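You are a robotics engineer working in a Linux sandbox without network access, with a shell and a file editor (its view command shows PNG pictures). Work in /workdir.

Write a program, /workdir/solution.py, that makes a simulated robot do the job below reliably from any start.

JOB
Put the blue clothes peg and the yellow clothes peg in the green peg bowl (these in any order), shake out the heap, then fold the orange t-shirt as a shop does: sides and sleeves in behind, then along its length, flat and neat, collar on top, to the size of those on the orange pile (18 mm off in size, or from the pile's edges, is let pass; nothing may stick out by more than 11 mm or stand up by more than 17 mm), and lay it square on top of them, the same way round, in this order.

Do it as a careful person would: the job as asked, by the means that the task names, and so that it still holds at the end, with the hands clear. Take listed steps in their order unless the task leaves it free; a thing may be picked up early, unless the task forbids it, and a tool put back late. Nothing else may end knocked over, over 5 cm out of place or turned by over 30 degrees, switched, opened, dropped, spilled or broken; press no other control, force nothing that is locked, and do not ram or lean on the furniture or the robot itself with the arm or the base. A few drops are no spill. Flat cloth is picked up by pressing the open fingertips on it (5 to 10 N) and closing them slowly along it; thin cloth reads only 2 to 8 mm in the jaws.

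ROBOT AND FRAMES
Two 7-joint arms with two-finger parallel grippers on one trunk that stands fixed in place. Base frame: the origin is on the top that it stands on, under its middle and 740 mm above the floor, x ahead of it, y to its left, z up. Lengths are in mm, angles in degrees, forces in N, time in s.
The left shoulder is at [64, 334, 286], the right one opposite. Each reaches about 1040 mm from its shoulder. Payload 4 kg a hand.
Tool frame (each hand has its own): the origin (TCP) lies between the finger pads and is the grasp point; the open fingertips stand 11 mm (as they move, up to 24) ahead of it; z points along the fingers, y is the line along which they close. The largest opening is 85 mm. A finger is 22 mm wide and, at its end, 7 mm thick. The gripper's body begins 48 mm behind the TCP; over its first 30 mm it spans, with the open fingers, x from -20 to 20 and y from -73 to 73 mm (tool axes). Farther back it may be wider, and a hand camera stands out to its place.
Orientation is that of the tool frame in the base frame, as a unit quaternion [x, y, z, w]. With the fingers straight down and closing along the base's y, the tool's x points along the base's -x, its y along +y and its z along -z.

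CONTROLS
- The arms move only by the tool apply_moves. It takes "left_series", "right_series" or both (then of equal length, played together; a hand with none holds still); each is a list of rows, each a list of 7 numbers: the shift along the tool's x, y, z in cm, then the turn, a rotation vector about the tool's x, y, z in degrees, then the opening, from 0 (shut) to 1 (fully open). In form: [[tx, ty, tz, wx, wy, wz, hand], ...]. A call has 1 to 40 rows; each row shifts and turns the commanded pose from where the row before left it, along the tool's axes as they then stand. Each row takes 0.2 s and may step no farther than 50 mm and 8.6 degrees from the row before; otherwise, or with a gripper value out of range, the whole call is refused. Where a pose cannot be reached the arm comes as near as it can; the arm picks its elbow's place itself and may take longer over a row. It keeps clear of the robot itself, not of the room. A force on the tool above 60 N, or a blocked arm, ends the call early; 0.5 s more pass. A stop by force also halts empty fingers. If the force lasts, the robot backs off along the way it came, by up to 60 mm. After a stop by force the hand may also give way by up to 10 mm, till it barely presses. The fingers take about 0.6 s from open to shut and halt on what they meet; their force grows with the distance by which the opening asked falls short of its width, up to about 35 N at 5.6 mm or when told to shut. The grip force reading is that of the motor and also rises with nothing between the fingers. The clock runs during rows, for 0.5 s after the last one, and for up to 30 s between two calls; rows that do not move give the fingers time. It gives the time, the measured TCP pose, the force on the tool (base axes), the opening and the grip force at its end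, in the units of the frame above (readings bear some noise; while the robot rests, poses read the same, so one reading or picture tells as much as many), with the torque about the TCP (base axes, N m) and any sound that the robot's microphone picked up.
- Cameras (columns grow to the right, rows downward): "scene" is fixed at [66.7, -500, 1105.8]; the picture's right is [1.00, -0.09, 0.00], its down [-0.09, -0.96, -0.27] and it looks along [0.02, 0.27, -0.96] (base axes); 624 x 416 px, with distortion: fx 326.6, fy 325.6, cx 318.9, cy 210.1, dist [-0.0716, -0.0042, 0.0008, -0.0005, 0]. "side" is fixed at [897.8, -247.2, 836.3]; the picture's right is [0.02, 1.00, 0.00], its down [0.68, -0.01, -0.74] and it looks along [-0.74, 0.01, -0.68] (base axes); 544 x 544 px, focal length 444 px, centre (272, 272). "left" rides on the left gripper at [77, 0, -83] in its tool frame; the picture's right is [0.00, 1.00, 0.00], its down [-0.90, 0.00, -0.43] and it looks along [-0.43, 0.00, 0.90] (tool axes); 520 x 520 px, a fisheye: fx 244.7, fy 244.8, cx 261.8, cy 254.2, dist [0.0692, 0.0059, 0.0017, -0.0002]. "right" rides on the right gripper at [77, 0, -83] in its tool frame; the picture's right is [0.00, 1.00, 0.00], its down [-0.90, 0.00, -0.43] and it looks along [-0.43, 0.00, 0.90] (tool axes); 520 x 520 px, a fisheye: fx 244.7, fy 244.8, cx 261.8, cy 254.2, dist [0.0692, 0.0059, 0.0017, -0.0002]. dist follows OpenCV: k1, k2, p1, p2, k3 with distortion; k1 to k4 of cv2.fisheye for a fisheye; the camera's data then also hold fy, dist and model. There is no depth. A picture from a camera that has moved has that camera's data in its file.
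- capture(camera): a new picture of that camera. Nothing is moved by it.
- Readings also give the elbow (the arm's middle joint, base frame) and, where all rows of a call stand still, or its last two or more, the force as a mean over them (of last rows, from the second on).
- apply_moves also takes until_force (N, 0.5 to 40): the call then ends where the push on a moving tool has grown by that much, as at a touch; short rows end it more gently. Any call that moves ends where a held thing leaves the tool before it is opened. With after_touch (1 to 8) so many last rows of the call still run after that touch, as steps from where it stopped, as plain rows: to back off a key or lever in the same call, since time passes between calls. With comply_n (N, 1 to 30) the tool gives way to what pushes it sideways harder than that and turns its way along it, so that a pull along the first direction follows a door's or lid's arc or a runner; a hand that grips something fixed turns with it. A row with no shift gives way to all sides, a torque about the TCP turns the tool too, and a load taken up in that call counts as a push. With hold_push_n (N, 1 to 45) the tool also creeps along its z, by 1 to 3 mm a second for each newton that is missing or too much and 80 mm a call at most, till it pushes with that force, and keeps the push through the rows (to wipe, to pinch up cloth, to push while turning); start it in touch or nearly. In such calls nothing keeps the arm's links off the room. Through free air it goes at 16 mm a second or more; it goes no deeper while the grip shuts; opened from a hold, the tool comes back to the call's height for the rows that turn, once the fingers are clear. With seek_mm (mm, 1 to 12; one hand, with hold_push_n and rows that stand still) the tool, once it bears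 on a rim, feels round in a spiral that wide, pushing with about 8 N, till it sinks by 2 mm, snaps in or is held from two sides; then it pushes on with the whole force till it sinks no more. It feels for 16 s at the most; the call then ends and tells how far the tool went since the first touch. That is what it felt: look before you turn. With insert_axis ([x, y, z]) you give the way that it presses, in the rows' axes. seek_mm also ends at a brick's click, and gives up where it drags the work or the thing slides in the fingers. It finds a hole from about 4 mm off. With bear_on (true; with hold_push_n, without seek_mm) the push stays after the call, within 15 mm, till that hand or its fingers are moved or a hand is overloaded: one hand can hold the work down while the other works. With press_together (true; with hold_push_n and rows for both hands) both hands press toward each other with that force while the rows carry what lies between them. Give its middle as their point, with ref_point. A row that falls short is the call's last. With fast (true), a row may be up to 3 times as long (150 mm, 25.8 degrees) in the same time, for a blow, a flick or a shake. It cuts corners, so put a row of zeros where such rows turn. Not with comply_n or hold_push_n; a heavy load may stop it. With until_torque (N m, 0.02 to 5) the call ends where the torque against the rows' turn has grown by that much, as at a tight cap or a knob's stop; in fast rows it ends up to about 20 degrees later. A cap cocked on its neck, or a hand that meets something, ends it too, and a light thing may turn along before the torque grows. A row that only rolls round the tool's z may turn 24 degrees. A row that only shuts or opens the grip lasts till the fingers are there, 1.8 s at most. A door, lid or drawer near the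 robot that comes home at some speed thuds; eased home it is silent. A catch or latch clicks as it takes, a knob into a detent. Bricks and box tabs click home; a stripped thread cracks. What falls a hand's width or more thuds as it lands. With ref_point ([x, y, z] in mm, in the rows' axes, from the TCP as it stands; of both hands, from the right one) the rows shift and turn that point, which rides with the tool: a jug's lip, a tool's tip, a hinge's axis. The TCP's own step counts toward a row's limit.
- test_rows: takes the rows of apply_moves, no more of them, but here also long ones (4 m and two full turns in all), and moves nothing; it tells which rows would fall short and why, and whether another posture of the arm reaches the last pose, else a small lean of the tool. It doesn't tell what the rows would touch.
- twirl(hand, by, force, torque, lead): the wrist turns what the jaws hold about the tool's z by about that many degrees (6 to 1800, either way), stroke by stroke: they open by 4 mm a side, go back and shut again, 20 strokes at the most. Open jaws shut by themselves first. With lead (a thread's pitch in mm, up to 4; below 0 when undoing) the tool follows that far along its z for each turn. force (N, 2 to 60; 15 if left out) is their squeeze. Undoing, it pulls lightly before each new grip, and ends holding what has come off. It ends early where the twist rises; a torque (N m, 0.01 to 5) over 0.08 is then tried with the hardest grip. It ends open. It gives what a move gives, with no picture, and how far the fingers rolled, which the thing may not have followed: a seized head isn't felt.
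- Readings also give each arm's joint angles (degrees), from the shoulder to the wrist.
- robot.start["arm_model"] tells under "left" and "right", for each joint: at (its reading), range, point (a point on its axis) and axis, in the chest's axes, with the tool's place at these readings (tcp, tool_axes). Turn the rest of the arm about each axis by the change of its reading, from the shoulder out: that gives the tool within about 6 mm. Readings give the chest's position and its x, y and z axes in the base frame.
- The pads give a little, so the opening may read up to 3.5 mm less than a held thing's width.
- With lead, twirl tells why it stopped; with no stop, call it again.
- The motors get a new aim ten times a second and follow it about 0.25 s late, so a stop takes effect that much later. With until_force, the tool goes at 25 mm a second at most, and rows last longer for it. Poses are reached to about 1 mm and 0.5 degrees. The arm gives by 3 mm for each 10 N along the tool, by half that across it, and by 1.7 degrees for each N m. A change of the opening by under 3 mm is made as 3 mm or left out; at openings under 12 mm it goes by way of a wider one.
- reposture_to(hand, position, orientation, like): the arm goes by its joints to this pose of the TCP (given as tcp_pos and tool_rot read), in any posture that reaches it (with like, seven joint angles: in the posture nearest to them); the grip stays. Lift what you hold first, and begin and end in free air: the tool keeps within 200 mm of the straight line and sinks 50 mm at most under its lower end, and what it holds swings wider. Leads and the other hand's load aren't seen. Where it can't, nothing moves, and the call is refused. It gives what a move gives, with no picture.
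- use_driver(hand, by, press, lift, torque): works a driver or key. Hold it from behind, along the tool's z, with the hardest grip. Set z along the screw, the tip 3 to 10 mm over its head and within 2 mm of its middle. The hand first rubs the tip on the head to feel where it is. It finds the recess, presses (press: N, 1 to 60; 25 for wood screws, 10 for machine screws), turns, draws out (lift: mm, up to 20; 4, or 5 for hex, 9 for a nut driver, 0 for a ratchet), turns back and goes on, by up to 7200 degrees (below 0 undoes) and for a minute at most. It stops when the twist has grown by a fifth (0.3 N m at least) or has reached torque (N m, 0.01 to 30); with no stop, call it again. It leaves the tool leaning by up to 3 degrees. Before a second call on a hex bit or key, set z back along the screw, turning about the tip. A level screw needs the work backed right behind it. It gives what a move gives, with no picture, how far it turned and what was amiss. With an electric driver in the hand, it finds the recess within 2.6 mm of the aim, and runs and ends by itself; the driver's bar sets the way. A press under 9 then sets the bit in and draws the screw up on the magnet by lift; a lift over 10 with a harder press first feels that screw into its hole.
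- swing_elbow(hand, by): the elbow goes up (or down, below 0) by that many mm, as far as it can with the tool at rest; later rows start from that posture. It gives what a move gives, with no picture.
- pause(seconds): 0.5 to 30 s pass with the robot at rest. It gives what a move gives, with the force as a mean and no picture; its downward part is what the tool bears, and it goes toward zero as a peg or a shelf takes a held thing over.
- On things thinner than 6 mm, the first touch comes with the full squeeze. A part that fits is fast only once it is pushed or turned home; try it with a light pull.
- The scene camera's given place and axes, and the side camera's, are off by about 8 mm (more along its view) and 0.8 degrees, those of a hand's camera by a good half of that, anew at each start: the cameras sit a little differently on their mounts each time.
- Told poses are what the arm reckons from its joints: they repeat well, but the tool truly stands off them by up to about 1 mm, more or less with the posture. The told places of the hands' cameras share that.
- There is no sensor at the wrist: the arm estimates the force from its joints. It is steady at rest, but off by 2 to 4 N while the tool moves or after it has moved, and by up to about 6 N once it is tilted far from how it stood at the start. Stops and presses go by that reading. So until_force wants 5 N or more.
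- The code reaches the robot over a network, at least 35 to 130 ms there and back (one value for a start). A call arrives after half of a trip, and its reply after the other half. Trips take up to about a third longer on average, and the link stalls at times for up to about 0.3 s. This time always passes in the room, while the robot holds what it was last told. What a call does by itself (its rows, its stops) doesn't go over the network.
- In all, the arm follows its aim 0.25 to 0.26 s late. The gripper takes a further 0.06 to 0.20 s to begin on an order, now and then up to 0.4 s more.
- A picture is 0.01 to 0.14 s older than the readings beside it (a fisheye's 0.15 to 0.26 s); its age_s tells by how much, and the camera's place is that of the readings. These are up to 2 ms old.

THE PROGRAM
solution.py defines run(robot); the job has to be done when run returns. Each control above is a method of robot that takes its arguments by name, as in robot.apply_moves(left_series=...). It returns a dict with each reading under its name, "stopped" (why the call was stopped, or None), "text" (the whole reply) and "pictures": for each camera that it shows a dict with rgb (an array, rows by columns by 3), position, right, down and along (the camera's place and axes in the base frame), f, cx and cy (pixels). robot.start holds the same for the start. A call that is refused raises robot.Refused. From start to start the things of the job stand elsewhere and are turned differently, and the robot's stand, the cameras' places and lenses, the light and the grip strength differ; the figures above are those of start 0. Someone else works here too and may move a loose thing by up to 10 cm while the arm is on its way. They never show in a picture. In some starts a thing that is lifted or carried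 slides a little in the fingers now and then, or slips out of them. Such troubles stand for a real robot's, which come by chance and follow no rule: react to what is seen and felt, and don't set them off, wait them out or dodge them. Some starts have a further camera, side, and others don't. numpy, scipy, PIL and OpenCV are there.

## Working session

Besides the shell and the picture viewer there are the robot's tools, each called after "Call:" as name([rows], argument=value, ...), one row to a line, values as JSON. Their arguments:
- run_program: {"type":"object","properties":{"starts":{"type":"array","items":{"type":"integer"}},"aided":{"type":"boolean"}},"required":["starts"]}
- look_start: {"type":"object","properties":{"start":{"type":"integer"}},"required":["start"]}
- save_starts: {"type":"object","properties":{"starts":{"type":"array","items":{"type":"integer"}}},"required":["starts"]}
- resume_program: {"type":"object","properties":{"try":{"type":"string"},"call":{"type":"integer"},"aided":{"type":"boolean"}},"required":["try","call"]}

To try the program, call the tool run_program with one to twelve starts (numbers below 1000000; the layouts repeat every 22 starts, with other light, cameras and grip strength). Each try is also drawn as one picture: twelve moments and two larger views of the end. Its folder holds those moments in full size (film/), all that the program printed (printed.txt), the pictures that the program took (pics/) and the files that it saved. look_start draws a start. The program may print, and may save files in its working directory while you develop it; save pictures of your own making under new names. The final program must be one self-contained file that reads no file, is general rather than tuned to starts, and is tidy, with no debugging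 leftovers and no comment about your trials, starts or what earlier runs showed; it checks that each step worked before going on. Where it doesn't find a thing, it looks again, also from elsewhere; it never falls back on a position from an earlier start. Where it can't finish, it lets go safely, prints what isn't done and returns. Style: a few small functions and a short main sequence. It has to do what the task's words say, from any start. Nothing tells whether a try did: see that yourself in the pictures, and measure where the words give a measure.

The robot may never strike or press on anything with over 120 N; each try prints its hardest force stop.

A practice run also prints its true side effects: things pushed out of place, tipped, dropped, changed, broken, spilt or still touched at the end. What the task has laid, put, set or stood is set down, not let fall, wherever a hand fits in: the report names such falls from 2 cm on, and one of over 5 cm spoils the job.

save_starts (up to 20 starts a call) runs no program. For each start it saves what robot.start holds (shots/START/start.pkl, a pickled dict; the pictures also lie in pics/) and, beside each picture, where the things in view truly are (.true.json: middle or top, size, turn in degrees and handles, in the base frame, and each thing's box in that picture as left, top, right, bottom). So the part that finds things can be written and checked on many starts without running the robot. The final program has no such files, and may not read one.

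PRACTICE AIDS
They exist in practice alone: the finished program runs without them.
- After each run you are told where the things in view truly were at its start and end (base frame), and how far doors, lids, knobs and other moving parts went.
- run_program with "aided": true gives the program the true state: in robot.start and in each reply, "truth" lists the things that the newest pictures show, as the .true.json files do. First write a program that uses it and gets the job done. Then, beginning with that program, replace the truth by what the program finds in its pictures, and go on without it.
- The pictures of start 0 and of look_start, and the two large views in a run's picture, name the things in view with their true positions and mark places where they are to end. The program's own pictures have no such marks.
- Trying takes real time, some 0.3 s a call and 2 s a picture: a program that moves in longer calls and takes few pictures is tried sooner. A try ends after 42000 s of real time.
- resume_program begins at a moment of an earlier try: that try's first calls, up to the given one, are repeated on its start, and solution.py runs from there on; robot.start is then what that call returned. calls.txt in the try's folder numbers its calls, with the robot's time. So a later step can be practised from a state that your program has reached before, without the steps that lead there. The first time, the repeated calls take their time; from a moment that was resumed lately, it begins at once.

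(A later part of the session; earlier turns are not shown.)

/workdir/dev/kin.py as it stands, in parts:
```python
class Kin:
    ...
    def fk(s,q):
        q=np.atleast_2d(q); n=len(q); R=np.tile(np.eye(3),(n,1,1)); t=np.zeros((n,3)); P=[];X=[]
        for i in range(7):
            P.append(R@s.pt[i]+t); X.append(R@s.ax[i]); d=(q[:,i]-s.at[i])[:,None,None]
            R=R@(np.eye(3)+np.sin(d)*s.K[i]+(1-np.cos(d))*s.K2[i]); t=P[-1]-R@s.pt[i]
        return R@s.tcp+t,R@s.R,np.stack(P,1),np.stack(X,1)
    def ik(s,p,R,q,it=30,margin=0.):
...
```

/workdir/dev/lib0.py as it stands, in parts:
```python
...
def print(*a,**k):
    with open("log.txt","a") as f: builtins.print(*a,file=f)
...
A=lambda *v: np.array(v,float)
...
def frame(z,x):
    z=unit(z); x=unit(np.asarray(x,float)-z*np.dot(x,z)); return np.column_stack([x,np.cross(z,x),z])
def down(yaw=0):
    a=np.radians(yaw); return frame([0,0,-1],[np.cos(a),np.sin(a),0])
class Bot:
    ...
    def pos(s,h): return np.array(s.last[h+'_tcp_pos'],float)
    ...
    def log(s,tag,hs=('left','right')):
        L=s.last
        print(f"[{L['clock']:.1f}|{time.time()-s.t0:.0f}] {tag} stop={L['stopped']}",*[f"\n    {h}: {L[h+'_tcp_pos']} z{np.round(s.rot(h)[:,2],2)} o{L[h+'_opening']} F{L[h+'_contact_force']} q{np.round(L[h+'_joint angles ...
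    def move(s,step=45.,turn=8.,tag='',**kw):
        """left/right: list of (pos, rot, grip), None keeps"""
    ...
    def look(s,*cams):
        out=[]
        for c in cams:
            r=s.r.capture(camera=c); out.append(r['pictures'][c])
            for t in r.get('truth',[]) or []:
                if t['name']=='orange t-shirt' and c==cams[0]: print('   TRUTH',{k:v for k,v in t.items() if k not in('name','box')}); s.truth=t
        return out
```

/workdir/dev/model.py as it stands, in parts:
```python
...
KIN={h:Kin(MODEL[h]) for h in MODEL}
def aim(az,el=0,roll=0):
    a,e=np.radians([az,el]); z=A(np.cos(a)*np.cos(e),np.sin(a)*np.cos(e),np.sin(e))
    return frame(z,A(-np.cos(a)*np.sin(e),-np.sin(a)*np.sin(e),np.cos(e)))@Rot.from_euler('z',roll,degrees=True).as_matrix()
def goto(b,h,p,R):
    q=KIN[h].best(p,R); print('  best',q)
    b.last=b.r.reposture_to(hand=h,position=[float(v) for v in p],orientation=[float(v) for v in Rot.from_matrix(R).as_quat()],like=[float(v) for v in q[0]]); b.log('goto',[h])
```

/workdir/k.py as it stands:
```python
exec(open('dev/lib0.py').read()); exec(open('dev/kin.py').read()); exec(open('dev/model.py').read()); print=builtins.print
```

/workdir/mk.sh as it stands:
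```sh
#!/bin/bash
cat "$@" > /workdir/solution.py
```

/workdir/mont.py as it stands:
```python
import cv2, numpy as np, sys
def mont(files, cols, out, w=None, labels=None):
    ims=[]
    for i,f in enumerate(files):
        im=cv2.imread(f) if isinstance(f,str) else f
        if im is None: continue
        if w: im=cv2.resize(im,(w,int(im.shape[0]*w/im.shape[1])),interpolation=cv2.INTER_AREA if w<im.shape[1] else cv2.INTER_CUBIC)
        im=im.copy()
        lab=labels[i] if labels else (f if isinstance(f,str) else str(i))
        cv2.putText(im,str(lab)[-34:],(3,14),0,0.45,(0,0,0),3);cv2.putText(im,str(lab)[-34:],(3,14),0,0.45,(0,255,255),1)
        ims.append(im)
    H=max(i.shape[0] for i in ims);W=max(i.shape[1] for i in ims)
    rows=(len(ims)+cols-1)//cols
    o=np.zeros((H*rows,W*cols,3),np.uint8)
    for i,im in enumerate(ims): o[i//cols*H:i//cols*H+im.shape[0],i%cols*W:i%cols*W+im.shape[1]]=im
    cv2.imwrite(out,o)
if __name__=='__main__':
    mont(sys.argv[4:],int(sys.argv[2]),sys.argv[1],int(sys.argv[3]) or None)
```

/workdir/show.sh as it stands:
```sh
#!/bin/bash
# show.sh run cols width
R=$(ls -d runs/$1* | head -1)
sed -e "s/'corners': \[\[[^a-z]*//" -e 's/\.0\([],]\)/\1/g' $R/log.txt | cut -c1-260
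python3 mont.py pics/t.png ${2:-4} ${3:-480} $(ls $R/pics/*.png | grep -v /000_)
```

View /workdir/pics/t.png

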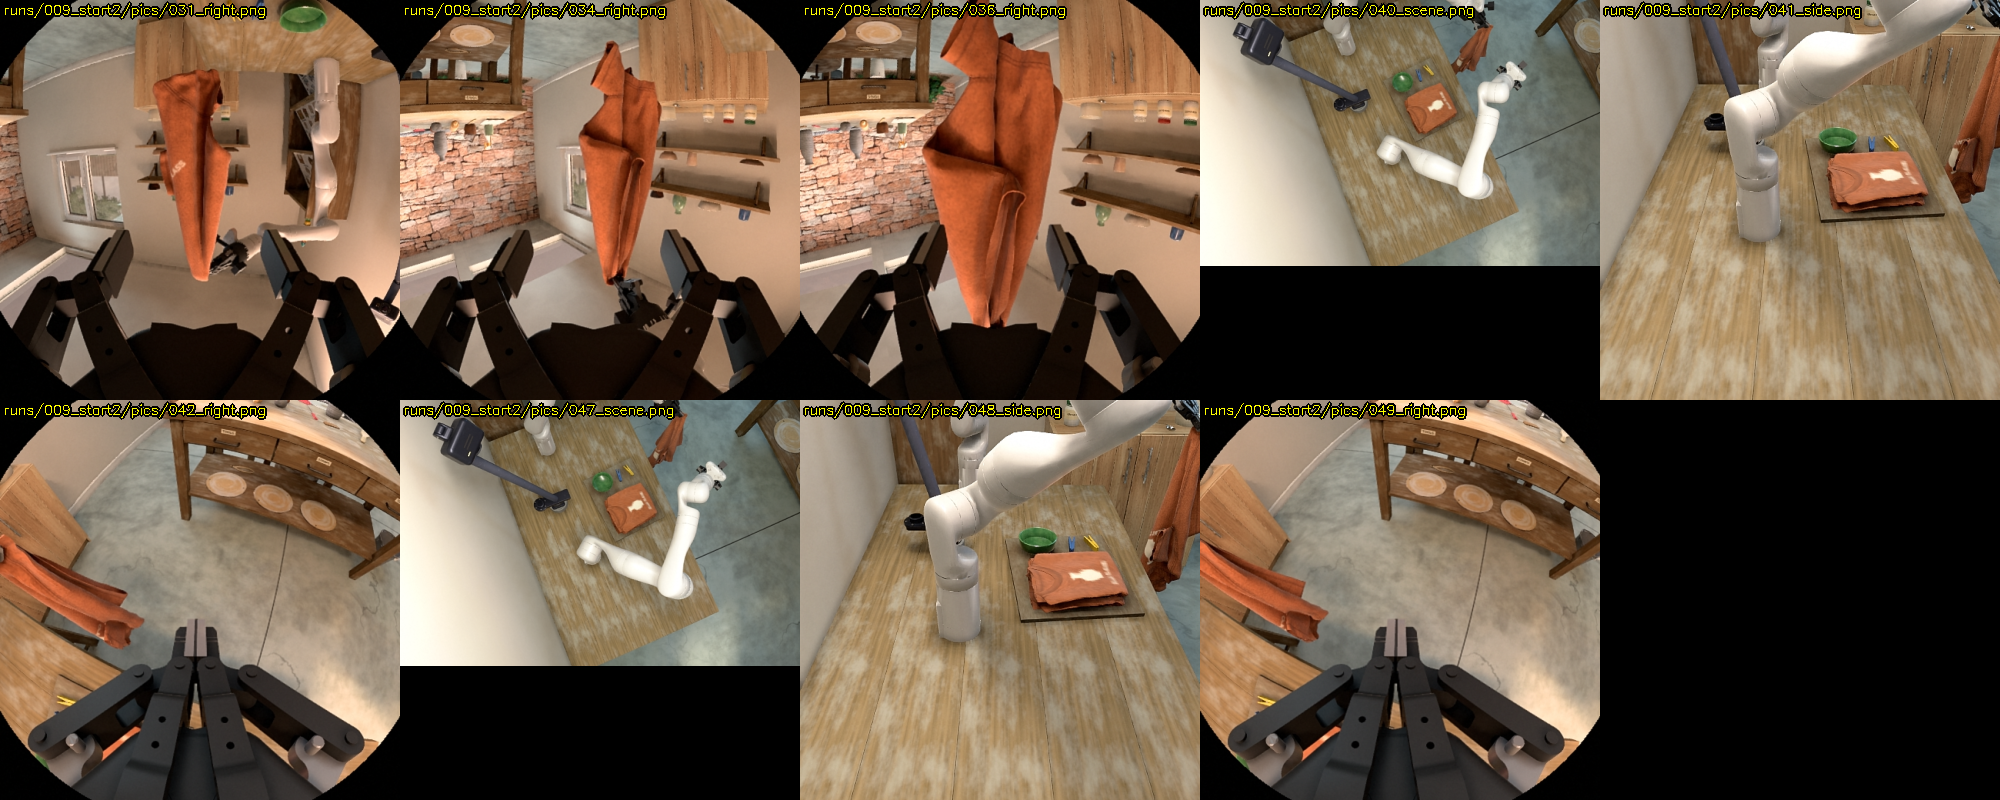

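```bash
cd /workdir; python3 - <<'E'
exec(open('k.py').read())
def follow(h,q,p,R,n=30):
    K=KIN[h]; q=np.radians(q)[None]; p0,R0=K.fk(q)[:2]; p0=p0[0];R0=R0[0]; rv=Rot.from_matrix(R0.T@R).as_rotvec()
    for k in range(1,n+1): q,e=K.ik(p0+(p-p0)*k/n,R0@Rot.from_rotvec(rv*k/n).as_matrix(),q,4)
    return np.degrees(q[0]).round().astype(int),e.round()
for h,q,p,R,got in [
('left',[7,-10,-11,100,-93,32,-29],A(660,60,650),aim(25,0,-90),[-101,-64,-61,62,-32,46,-125]),
('right',[102,-35,129,101,-47,90,-59],A(520,-150,400),aim(45,-10,180),[116,-12,121,136,-113,52,-29]),
('right',[32,-27,32,81,-35,71,46],A(440,-330,550),aim(75,10,90),[88,-42,105,104,-60,83,22]),
('right',[24,-12,2,78,-29,50,28],A(380,-250,720),aim(45,-20),[32,-27,32,81,-35,71,46]),
('left',[46.0, 36.1, 3.7, 42.8, -2.2, 101.1, 136.5],A(550,50,450),frame([0.25,-1,0.3],[0,0,1]),[-12,37,-15,111,-106,89,150]),
('left',[-101,-64,-61,62,-32,46,-125],A(680,0,500),aim(-30,-30,-90),[-124,-22,-130,78,-53,34,-47]),
('left',[-12,37,-15,111,-106,89,150],A(500,300,350),aim(-80,0,-90),[-37,42,-2,100,-69,104,54]),
('right',[-46,22,69,111,-23,63,-145],A(16,-707,50),down(90),[-64,41,48,120,-47,41,-127]),
]: print(follow(h,q,p,R),got)
E
```

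```text
(array([-102,  -65,  -58,   62,  -36,   48, -122]), array([0.])) [-101, -64, -61, 62, -32, 46, -125]
(array([ 116,  -12,  121,  136, -113,   52,  -29]), array([0.])) [116, -12, 121, 136, -113, 52, -29]
(array([ 88, -43, 105, 104, -59,  83,  22]), array([0.])) [88, -42, 105, 104, -60, 83, 22]
(array([ 29, -26,  32,  81, -37,  72,  47]), array([0.])) [32, -27, 32, 81, -35, 71, 46]
(array([ -12,   37,  -16,  111, -106,   88,  150]), array([0.])) [-12, 37, -15, 111, -106, 89, 150]
(array([-124,  -22, -132,   78,  -51,   34,  -49]), array([0.])) [-124, -22, -130, 78, -53, 34, -47]
(array([-35,  42,   1, 100, -70, 106,  55]), array([0.])) [-37, 42, -2, 100, -69, 104, 54]
(array([ -64,   41,   48,  120,  -48,   41, -126]), array([0.])) [-64, 41, 48, 120, -47, 41, -127]
```

```bash
cd /workdir; cat > dev/e5.py <<'E'
def run(robot):
    b=Bot(robot)
    goto(b,'right',A(400,-600,250),down(-40))
    goto(b,'left',A(400,330,250),down(0))
    for i in range(4): b.last=robot.apply_moves(right_series=[[0,0,0,0,0,0,1]]); b.log('zero',['right'])
    for g in (1,.6,.3,0.):
        b.move(right=(A(400,-600,35),down(-40),g),tag='pre')
        b.move(right=(A(400,-600,0),),until_force=6,step=3,tag='touch')
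        b.last=robot.apply_moves(right_series=[[0,0,0,0,0,0,g]]*2); b.log('zero',['right'])
        b.last=robot.apply_moves(right_series=[[0,0,.3,0,0,0,g]]); b.log('3 down',['right'])
        b.last=robot.apply_moves(right_series=[[0,0,0,0,0,0,g]]*2); b.log('zero',['right'])
        b.last=robot.apply_moves(right_series=[[0,0,-2,0,0,0,g]]); b.log('20 up',['right'])
    b.move(right=(A(400,-600,250),down(-40),1.))
    for h,p,R in [('left',A(450,0,720),aim(-60,-10)),('left',A(450,150,200),aim(-90,0,180)),('left',A(450,150,200),aim(-90,0,0)),('left',A(400,-500,100),aim(-70,-45,0)),('left',A(250,-550,100),aim(-75,-45,0)),('left',A(180,-300,100),aim(-80,-60,0))]:
        try: goto(b,h,p,R)
        except Exception as e: print('refused',e)
    b.move(left=(A(130,-320,30),),tag='near base')
    print(b.last['text'][:300])
    b.look('scene','side')
    b.move(left=(A(300,-100,200),))
    t=[t for t in robot.start['truth'] if t['name']=='shirt board'][0]; c=A(*t['centre'])
    goto(b,'left',c+A(0,240,150),down(0))
    b.move(left=(A(c[0],c[1]+215,27),None,0.))
    b.move(left=(A(c[0],c[1]+185,27),),until_force=12,tag='board')
    b.move(left=[(A(c[0],c[1]+215,27),),(A(c[0],c[1]+215,200),)])
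    b.look('scene')
E
./mk.sh dev/lib0.py dev/kin.py dev/model.py dev/e5.py
```

```text
(no output)
```

Call:
run_program(starts=[0], aided=true)

```text
start 0: the program ran to its end; ended at 93 s after 46 calls; force stops 0; side effects: none; picture: runs/010_start0/film.png
truly, at the start (base frame, mm): blue clothes peg middle [331.0, 47.0, 20.0], turned 81.0 degrees; green peg bowl middle [211.0, 41.0, 32.0], turned 93.0 degrees; yellow clothes peg middle [391.0, 51.0, 20.0], turned 105.0 degrees; orange t-shirt middle [16.0, -687.0, 35.0], its own corners (two of the hem, then the upper outer ends) [[95.0, -693.0, 2.0], [18.0, -711.0, 2.0], [0.0, -587.0, 1.0], [75.0, -760.0, 3.0]], the middle of its top edge [-77.0, -634.0, 2.0], 18% lying open; folded orange t-shirt middle [308.0, -146.0, 43.0], turned 94.0 degrees; folded orange t-shirt middle [302.0, -153.0, 22.0], turned 92.0 degrees; shirt board middle [298.0, -80.0, 6.0], turned 93.0 degrees
truly, at the end (base frame, mm): blue clothes peg middle [331.0, 34.0, 20.0], turned 81.0 degrees; green peg bowl middle [211.0, 28.0, 32.0], turned 93.0 degrees; yellow clothes peg middle [391.0, 38.0, 20.0], turned 105.0 degrees; orange t-shirt middle [16.0, -687.0, 35.0], its own corners (two of the hem, then the upper outer ends) [[95.0, -693.0, 2.0], [18.0, -711.0, 2.0], [0.0, -587.0, 1.0], [75.0, -760.0, 3.0]], the middle of its top edge [-77.0, -634.0, 2.0], 18% lying open; shirt board middle [297.0, -93.0, 6.0], turned 93.0 degrees; folded orange t-shirt middle [306.0, -159.0, 43.0], turned 94.0 degrees; folded orange t-shirt middle [301.0, -166.0, 22.0], turned 92.0 degrees
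```

```bash
cd /workdir; ./show.sh 010 5 400 | tr '\n' ' ' | sed 's/ \[\([0-9.]*|\)/\n[\1/g' | tr -s ' ' | sed 's/stop=None//; s/z\[[^]]*\]//'
```

```text
 best (array([-36., 20., 4., 93., -2., 67., 0.]), array([ 174., -418., 681.]), np.float64(50.0))
[7.6|3] goto  right: [400.3, -600.6, 250.1]  o85.2 F[0.9, 0, 1.4] q[-35 20 5 93 -2 68 0] best (array([ 17., 8., 20., 109., -3., 63., 4.]), array([120., 318., 702.]), np.float64(36.0))
[15.0|7] goto  left: [399.9, 329.8, 249.8]  o85.2 F[0.9, 0.5, 0.4] q[ 20 8 23 110 -4 63 4]
[15.8|7] zero  right: [400.4, -600.6, 250.2]  o85.2 F[0.9, -0.1, 1.4] q[-35 20 5 93 -2 68 0]
[16.6|8] zero  right: [400.4, -600.6, 250.2]  o85.2 F[0.9, 0, 1.4] q[-35 20 5 93 -2 68 0]
[17.4|8] zero  right: [400.4, -600.6, 250.2]  o85.2 F[0.9, 0, 1.4] q[-35 20 5 93 -2 68 0]
[18.1|9] zero  right: [400.4, -600.6, 250.2]  o85.2 F[0.8, 0, 1.4] q[-35 20 5 93 -2 68 0]
[19.7|9] pre n=5 err=[1.4]  right: [400.4, -598.8, 34.3]  o85.2 F[-1.2, 0.6, 0.5] q[-36 39 4 109 -5 32 3]
[22.5|11] touch n=12 err=[11.5] stop=stopped in row 11 (right hand): the force on the tool changed by as much as was asked; the commanded pose now lies on the row's line, as far along as the tool got right: [400, -599.9, 11.5]  o85.2 F[-0.2, 0.1, 1.6] q[-36 42 4 109 -5 29 4]
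[23.4|11] zero  right: [400, -600.1, 11.5]  o85.2 F[-0.2, -0.3, 1.1] q[-36 42 4 109 -5 29 4]
[24.2|12] 3 down  right: [400, -600.3, 11.3]  o85.5 F[-1.3, -0.1, 6.5] q[-36 42 4 109 -5 28 4]
[25.2|12] zero  right: [400.1, -600.1, 11.3]  o85.5 F[-1.4, 0.1, 6.8] q[-36 42 4 109 -5 28 3]
[26.0|13] 20 up  right: [399.1, -600, 27.9]  o85.2 F[0.4, -1, 0.3] q[-36 40 4 109 -5 31 4]
[27.2|13] pre n=1 err=[0.2]  right: [400.2, -599.9, 35]  o51.2 F[0.3, 0.9, -1.5] q[-36 39 4 109 -5 32 3]
[29.1|14] touch n=12 err=[21.3] stop=stopped in row 7 (right hand): the force on the tool changed by as much as was asked; the commanded pose now lies on the row's line, as far along as the tool got right: [400.3, -599.6, 21.3]  o51.2 F[-0.3, 1.2, -0.3] q[-36 41 4 109 -5 30 4]
[30.1|15] zero  right: [400.3, -599.8, 21.3]  o51.2 F[-0.3, 0.9, -0.9] q[-36 41 4 109 -5 30 4]
[30.9|15] 3 down  right: [400.4, -599.7, 21.1]  o51.5 F[-1.5, 1.7, 5] q[-36 41 4 109 -5 30 3]
[31.8|16] zero  right: [400.4, -599.7, 21.1]  o51.5 F[-1.5, 1.8, 4.9] q[-36 41 4 109 -5 30 3]
[32.6|16] 20 up  right: [400.6, -600, 38.7]  o51.2 F[-0.1, -0.4, -0.3] q[-36 39 4 108 -5 33 3]
[33.9|17] pre n=1 err=[0.9]  right: [400, -599.3, 34.5]  o25.2 F[1.8, -0.3, -0.4] q[-36 39 4 109 -5 32 3]
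[35.6|18] touch n=12 err=[24.2] stop=stopped in row 6 (right hand): the force on the tool changed by as much as was asked; the commanded pose now lies on the row's line, as far along as the tool got right: [399.3, -599.5, 24.2]  o25.2 F[-0.8, -1.5, 1.7] q[-36 41 4 109 -5 31 3]
[36.6|19] zero  right: [399.4, -599.6, 24.2]  o25.2 F[-0.7, -1.7, 1.2] q[-36 41 4 109 -5 30 3]
[37.4|19] 3 down  right: [399.4, -599.5, 24.1]  o25.2 F[-2.2, -0.5, 7.4] q[-36 41 4 109 -5 30 3]
[38.4|20] zero  right: [399.4, -599.5, 24.1]  o25.2 F[-2.2, -0.6, 7.5] q[-36 41 4 109 -5 30 3]
[39.1|20] 20 up  right: [399.3, -600.3, 41.3]  o25.2 F[-0.5, 0.1, -0.6] q[-36 38 4 109 -5 33 3]
[40.4|21] pre n=1 err=[0.7]  right: [400.1, -599.3, 35.2]  o0.0 F[1.1, -1.4, -0.9] q[-36 39 4 109 -5 32 3]
[42.0|22] touch n=12 err=[24.4] stop=stopped in row 5 (right hand): the force on the tool changed by as much as was asked; the commanded pose now lies on the row's line, as far along as the tool got right: [400, -600.1, 24.4]  o0.0 F[-1.4, -0.8, 0.9] q[-36 41 4 109 -5 31 4]
[43.0|22] zero  right: [400, -600.2, 24.4]  o0.0 F[-1.3, -0.9, 0.5] q[-36 41 4 109 -5 31 4]
[43.8|23] 3 down  right: [400, -600.2, 24.4]  o0.0 F[-2.8, 0.1, 6.9] q[-36 41 4 109 -5 30 4]
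[44.8|24] zero  right: [400, -600.2, 24.4]  o0.0 F[-2.8, 0.1, 6.8] q[-36 41 4 109 -5 30 4]
[45.5|24] 20 up  right: [399.7, -599.4, 41.5]  o0.0 F[0.4, -0.9, -0.8] q[-36 38 4 109 -5 33 3]
[47.3|25] n=5 err=[1.5]  right: [401.1, -600.9, 250.3]  o85.2 F[-0.9, -0.8, -2.3] q[-34 20 7 92 -2 68 1] best (array([ 12., -8., -3., 85., -65., 51., 64.]), array([ 3., 347., 702.]), np.float64(60.0))
[51.2|27] goto  left: [449.5, 0.1, 720.3]  o85.2 F[0.8, 2.4, 0] q[ 12 -8 -3 85 -65 51 63] best (array([-47., 70., -43., 111., -51., 60., -27.]), array([322., 623., 436.]), np.float64(34.0))
[56.5|29] goto  left: [449.7, 150.2, 199.5]  o85.2 F[3.1, -0.8, -1.1] q[-47 70 -44 111 -51 59 -28] best (array([-24., 58., -7., 112., 111., -87., -12.]), array([385., 479., 507.]), np.float64(30.0))
[69.0|35] goto  left: [449.7, 150.2, 199.9]  o85.2 F[3.6, -0.5, 0.1] q[-25 58 -9 112 111 -86 -12] best (array([67., 68., 0., 46., -7., 22., 8.]), array([217., -27., 444.]), np.float64(44.0))
[76.6|39] goto  left: [400, -499.8, 99.5]  o85.2 F[1, 0.9, 0.7] q[67 68 0 46 -6 22 7] best (array([ 85., 69., 19., 45., -27., 24., 10.]), array([102., -61., 435.]), np.float64(43.0))
[78.5|40] goto  left: [249.8, -550.4, 99.6]  o85.2 F[1.2, 0, 0.7] q[ 85 69 20 44 -28 24 11] best (array([ 81., 41., 3., 97., -12., 12., 12.]), array([110., 57., 602.]), np.float64(48.0)) refused it found no way there; nothing moved
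[83.8|43] near base n=6 err=[124.9]  left: [185.1, -427.1, 63]  o85.2 F[0.4, 0.9, -0.1] q[ 94 57 19 85 52 -8 -68] clock: 83.8 left_tcp_pos: [185.1, -427.1, 63] left_tool_rot: [0.733, -0.563, 0.303, 0.234] left_contact_force: [0.4, 0.9, -0.1] left_torque: [-0.01, 0.24, -0.05] left_opening: 85.2 left_grip_force: 0.0 left_joint angles: [93.5, 56.7, 19.2, 84.7, 52.1, -7.7, -68.5] left_elbow: [43.9, -23, 515.2] TRUTH {'centre': [16, -687, 35], top_z': 131, 'own_corners': [[95, -693, 2], [18, -711, 2], [0, -587, 1], [75, -760, 3]], 'lies_open': 0.18, 'neck': [-77, -634, 2]}
[84.7|44] n=9 err=[369.3]  left: [187.2, -424, 63.2]  o85.2 F[0.1, 1.3, 0.2] q[ 94 56 20 85 52 -8 -68] best (array([ 17., 12., -21., 126., 7., 42., -43.]), array([146., 309., 697.]), np.float64(19.0))
[88.8|46] goto  left: [297.8, 160.2, 156.3]  o85.2 F[0.7, -0.9, -0.1] q[ 18 12 -20 126 6 42 -42]
[90.0|47] n=3 err=[1.1]  left: [298.1, 135.4, 26]  o0.0 F[0, 0.4, 1.2] q[ 32 33 -9 132 18 16 -57]
[91.8|49] board n=1 err=[4.2]  left: [297.1, 109, 28.1]  o0.0 F[1, 7.5, 2.4] q[ 37 34 -8 129 16 19 -59]
[93.4|50] n=5 err=[3]  left: [299.3, 132.3, 199.7]  o0.0 F[1, -0.4, 1.6] q[ 20 10 -22 119 5 52 -44] TRUTH {'centre': [16, -687, 35], top_z': 131, 'own_corners': [[95, -693, 2], [18, -711, 2], [0, -587, 1], [75, -760, 3]], 'lies_open': 0.18, 'neck': [-77, -634, 2]} 
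```

```bash
cd /workdir; cat > dev/e6.py <<'E'
def run(robot):
    b=Bot(robot)
    b.move(left=(A(440,0,660),aim(-105,0,180)),tag='turn')
    R=aim(100,0,180)
    goto(b,'right',A(510,-230,330),R)
    b.look('right')
    p=A(*b.truth['own_corners'][3])
    b.move(right=[(p-R[:,2]*70,R,.8),(p+R[:,2]*5,R,.8),(None,None,0.)],tag='grab')
    b.look('right')
    b.move(left=(A(560,60,500),aim(-70,-30,-110)),right=(A(580,-240,450),aim(60,-30,110)),tag='spread')
    b.move(left=(A(620,0,400),aim(-70,-45,-70)),right=(A(620,-340,400),aim(60,-45,70)),tag='spread')
    f0=np.array(b.last['right_contact_force'])
    for k in range(4):
        r=b.move(left=(b.pos('left')+A(0,15,0),),tag='stretch')
        print(r['right_contact_force']-f0)
        if abs(r['right_contact_force'][1]-f0[1])>3: break
    b.look('scene','side','right','left')
E
./mk.sh dev/lib0.py dev/kin.py dev/model.py dev/e6.py
cat > show.sh <<'E'
#!/bin/bash
R=$(ls -d runs/$1* | head -1)
sed -e "s/'corners': \[\[[^a-z]*//" -e 's/\.0\([],]\)/\1/g' $R/log.txt | grep -v '^  best' | cut -c1-260 | tr '\n' '~' | sed 's/~    \(left\|right\)/ \1/g' | tr '~' '\n' | tr -s ' ' | sed 's/stop=None//; s/z\[[^]]*\]//g'
tail -1 $R/calls.txt
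python3 mont.py pics/t.png ${2:-4} ${3:-480} $(ls $R/pics/*.png | grep -v /000_ | tail -${4:-12})
E
```

```text
(no output)
```

Call:
resume_program(try="008_start2", call=22, aided=true)

```text
start 2: the program ran to its end; ended at 69 s after 15 calls; force stops 0; side effects: class tee is still touched; picture: runs/011_start2/film.png
truly, at the start (base frame, mm): blue clothes peg middle [363.0, 19.0, 20.0], turned 83.0 degrees; green peg bowl middle [260.0, 8.0, 32.0], turned -84.0 degrees; yellow clothes peg middle [423.0, 24.0, 20.0], turned 107.0 degrees; orange t-shirt middle [141.0, -650.0, 35.0], its own corners (two of the hem, then the upper outer ends) [[221.0, -653.0, 2.0], [145.0, -674.0, 2.0], [122.0, -551.0, 1.0], [203.0, -721.0, 3.0]], the middle of its top edge [47.0, -601.0, 2.0], 18% lying open; folded orange t-shirt middle [344.0, -175.0, 43.0], turned 96.0 degrees; folded orange t-shirt middle [340.0, -182.0, 22.0], turned 93.0 degrees; shirt board middle [333.0, -109.0, 6.0], turned 95.0 degrees
truly, at the end (base frame, mm): blue clothes peg middle [363.0, 19.0, 20.0], turned 83.0 degrees; green peg bowl middle [260.0, 8.0, 32.0], turned -84.0 degrees; yellow clothes peg middle [423.0, 24.0, 20.0], turned 107.0 degrees; orange t-shirt middle [632.0, -221.0, 295.0], its own corners (two of the hem, then the upper outer ends) [[636.0, 52.0, 397.0], [573.0, -61.0, 124.0], [643.0, -388.0, 171.0], [624.0, -343.0, 402.0]], the middle of its top edge [709.0, -342.0, 263.0], 21% lying open
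```

```bash
cd /workdir; ./show.sh 011 3 520 6
```

```text
[50.4|15] turn n=10 err=[1.5]  left: [440.5, 1.4, 660.3]  o2.8 F[-4.3, -0.9, -1.9] q[ 0 20 -5 73 -88 100 -86]
[58.2|57] goto  right: [510.1, -230.7, 329.1]  o85.2 F[-1.3, -3.8, -0.3] q[-40 56 -32 84 -51 95 -50]
 TRUTH {'centre': [422, -28, 386], top_z': 683, 'own_corners': [[438, -10, 645], [471, 13, 391], [419, 24, 161], [423, -98, 322]], 'lies_open': 0.09, 'neck': [430, -33, 205]}
[61.6|79] grab n=6 err=[0.9]  right: [421.9, -92.4, 322.5]  o3.1 F[-1.1, -2.6, 2.4] q[-34 48 -37 110 -61 76 -36]
 TRUTH {'centre': [424, -27, 386], top_z': 683, 'own_corners': [[438, -10, 645], [474, 16, 392], [412, 29, 161], [423, -95, 317]], 'lies_open': 0.08, 'neck': [436, -24, 204]}
[64.3|99] spread n=10 err=[1.9, 0.8]  left: [558.5, 60.4, 498.9]  o2.8 F[-0.5, 0.8, -1.9] q[ 4 13 2 84 -61 67 -25] right: [580.2, -240.2, 450.7]  o3.1 F[-0.3, 0.1, -0.7] q[-45 18 -34 90 -53 65 -17]
[66.1|111] spread n=6 err=[2, 0.8]  left: [620.8, -1.4, 401.2]  o2.5 F[-1.2, 0.3, -2.1] q[ 15 27 2 71 -43 61 1] right: [619.9, -339.3, 400.3]  o3.1 F[0.4, -1.1, -0.2] q[-44 29 -34 72 -29 72 12]
[66.8|116] stretch n=1 err=[0.8]  left: [620.5, 13.1, 400.6]  o2.5 F[-0.8, -0.3, -2.2] q[ 13 26 2 72 -44 62 2]
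[0.2 1.4 1.4]
[67.5|121] stretch n=1 err=[0.8]  left: [620.3, 28.5, 401.3]  o2.5 F[-0.6, -1.4, -0.9] q[ 12 26 2 72 -44 63 4]
[0.3 1.6 1.3]
[68.4|127] stretch n=1 err=[0.7]  left: [620.3, 44.2, 401.3]  o2.5 F[0.5, -0.5, -2.5] q[ 10 26 2 73 -45 64 5]
[0.3 1.9 1.3]
[69.2|133] stretch n=1 err=[1]  left: [620.1, 58.3, 401.6]  o2.5 F[0.4, 0.2, -0.4] q[ 8 25 2 74 -45 65 7]
[0.4 2.4 1.3]
 TRUTH {'centre': [632, -221, 295], top_z': 416, 'own_corners': [[636, 52, 397], [574, -61, 125], [662, -382, 169], [624, -343, 402]], 'lies_open': 0.2, 'neck': [708, -340, 262]}
37 69.4 s capture
```

View /workdir/pics/t.png

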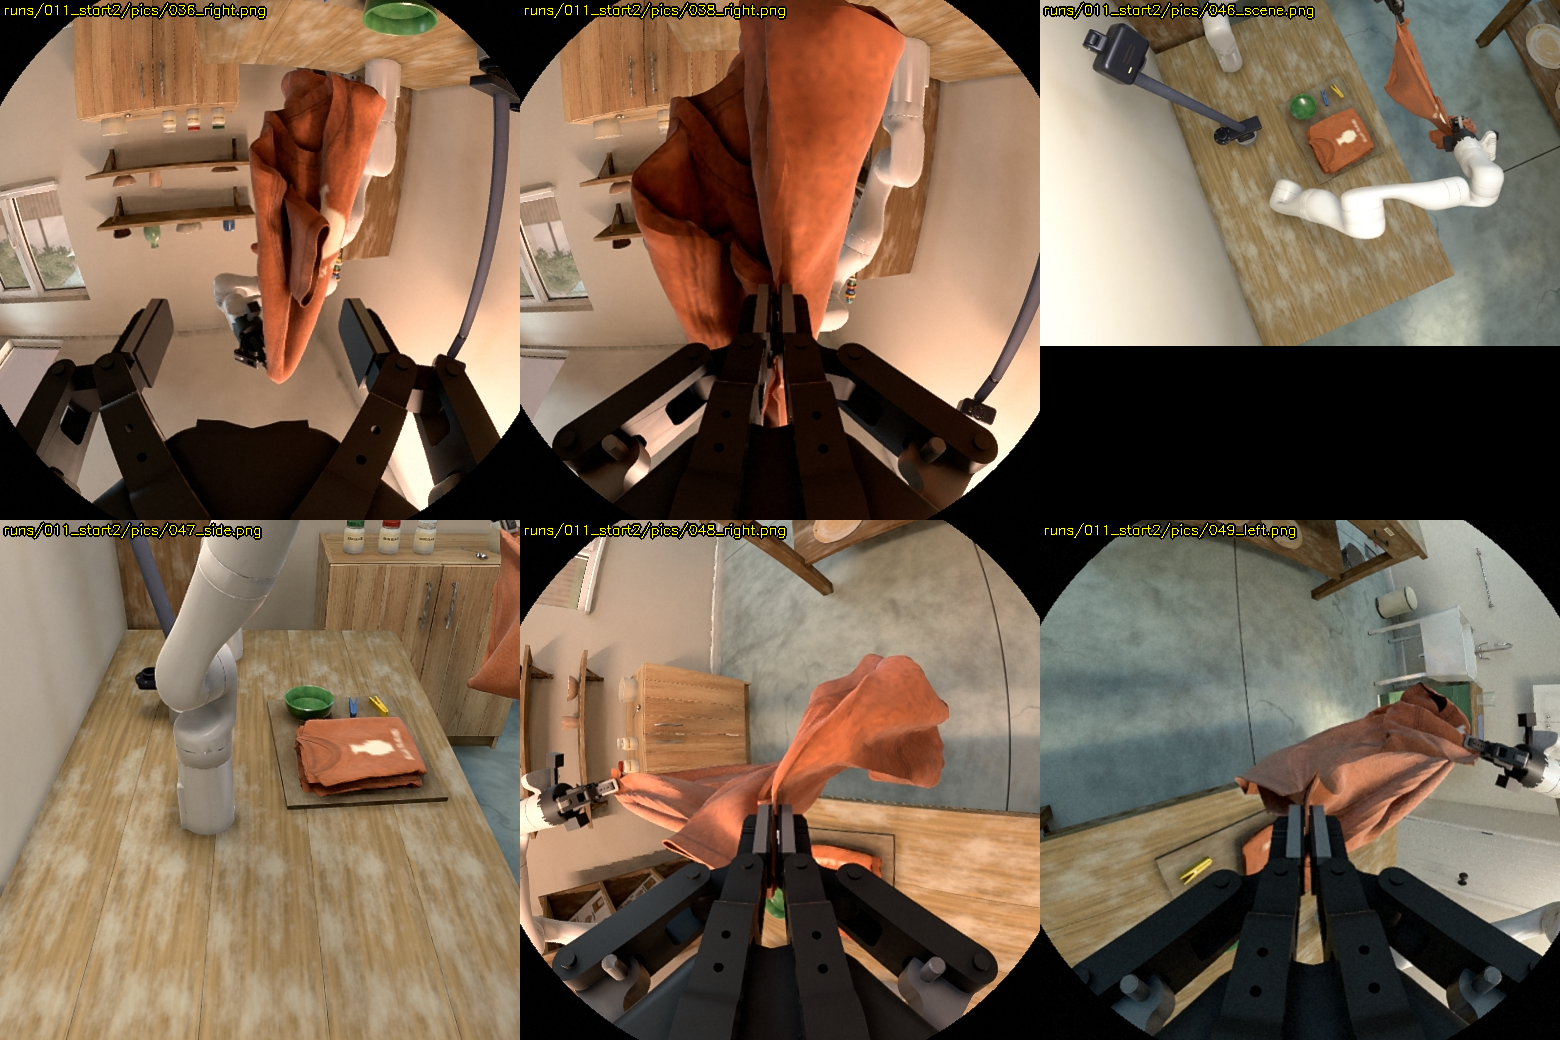

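```bash
cd /workdir; cat > dev/e7.py <<'E'
def run(robot):
    b=Bot(robot)
    b.move(left=[(A(620,-340,250),aim(-65,-40,-40)),(A(560,-370,70),aim(-65,-40,-20)),(A(230,-370,60),aim(-85,-45,0)),(A(210,-370,32),)],right=[(A(620,-735,250),aim(20,-65,-20)),(A(530,-762,70),aim(60,-75,0)),(A(170,-760,60),aim(80,-70,0)),(A(150,-760,32),)],tag='lay')
    b.look('scene','side')
    b.move(left=[(None,None,.5),(A(260,-250,200),),(A(400,100,300),aim(-40,-60))],right=[(None,None,.5),(A(120,-790,200),),(A(200,-700,400),down(20))],tag='off')
    b.move(right=(A(420,-570,380),aim(180,-80,180),1.),tag='view')
    b.look('scene','side','right')
E
./mk.sh dev/lib0.py dev/kin.py dev/model.py dev/e7.py
```

```text
(no output)
```

Call:
resume_program(try="011_start2", call=37, aided=true)

```text
start 2: the program ran to its end; ended at 83 s after 8 calls; force stops 0; side effects: none; picture: runs/012_start2/film.png
truly, at the start (base frame, mm): blue clothes peg middle [363.0, 19.0, 20.0], turned 83.0 degrees; green peg bowl middle [260.0, 8.0, 32.0], turned -84.0 degrees; yellow clothes peg middle [423.0, 24.0, 20.0], turned 107.0 degrees; orange t-shirt middle [141.0, -650.0, 35.0], its own corners (two of the hem, then the upper outer ends) [[221.0, -653.0, 2.0], [145.0, -674.0, 2.0], [122.0, -551.0, 1.0], [203.0, -721.0, 3.0]], the middle of its top edge [47.0, -601.0, 2.0], 18% lying open; folded orange t-shirt middle [344.0, -175.0, 43.0], turned 96.0 degrees; folded orange t-shirt middle [340.0, -182.0, 22.0], turned 93.0 degrees; shirt board middle [333.0, -109.0, 6.0], turned 95.0 degrees
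truly, at the end (base frame, mm): blue clothes peg middle [363.0, 19.0, 20.0], turned 83.0 degrees; green peg bowl middle [260.0, 8.0, 32.0], turned -84.0 degrees; yellow clothes peg middle [423.0, 24.0, 20.0], turned 107.0 degrees; orange t-shirt middle [248.0, -659.0, 10.0], its own corners (two of the hem, then the upper outer ends) [[220.0, -382.0, 17.0], [432.0, -541.0, 2.0], [356.0, -831.0, 14.0], [106.0, -760.0, 19.0]], the middle of its top edge [290.0, -762.0, 29.0], 54% lying open; shirt board middle [333.0, -109.0, 6.0], turned 95.0 degrees; folded orange t-shirt middle [344.0, -175.0, 43.0], turned 96.0 degrees; folded orange t-shirt middle [340.0, -182.0, 22.0], turned 93.0 degrees
```

```bash
cd /workdir; ./show.sh 012 3 520 5
```

```text
[74.9|55] lay n=25 err=[3.2, 4.6]  left: [210.5, -373.1, 32.8]  o2.5 F[-1.8, -5.2, -0.6] q[ 61 58 -22 94 -21 -16 42] right: [146.8, -757.4, 34]  o3.1 F[2.8, 3.6, 1.6] q[-101 55 -32 87 20 64 144]
 TRUTH {'centre': [249, -659, 12], top_z': 52, 'own_corners': [[212, -390, 34], [433, -541, 2], [357, -831, 14], [147, -755, 39]], 'lies_open': 0.5, 'neck': [289, -760, 31]}
[80.2|76] off n=15 err=[4.7, 3.4]  left: [403.9, 101.2, 297.6]  o42.5 F[-0.1, -0.7, -1.1] q[ 22 -2 -7 119 -10 35 18] right: [203, -701.6, 400.2]  o41.9 F[-0.5, -0.8, 1.4] q[-89 14 -27 75 6 93 83]
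[82.7|78] view n=6 err=[1.1]  right: [419.4, -570.9, 380.2]  o85.2 F[0.5, -1.6, -0.1] q[-48 26 -30 64 16 103 21]
 TRUTH {'centre': [248, -659, 10], top_z': 52, 'own_corners': [[220, -382, 17], [432, -541, 2], [356, -831, 14], [106, -760, 19]], 'lies_open': 0.54, 'neck': [290, -762, 29]}
45 82.8 s capture
```

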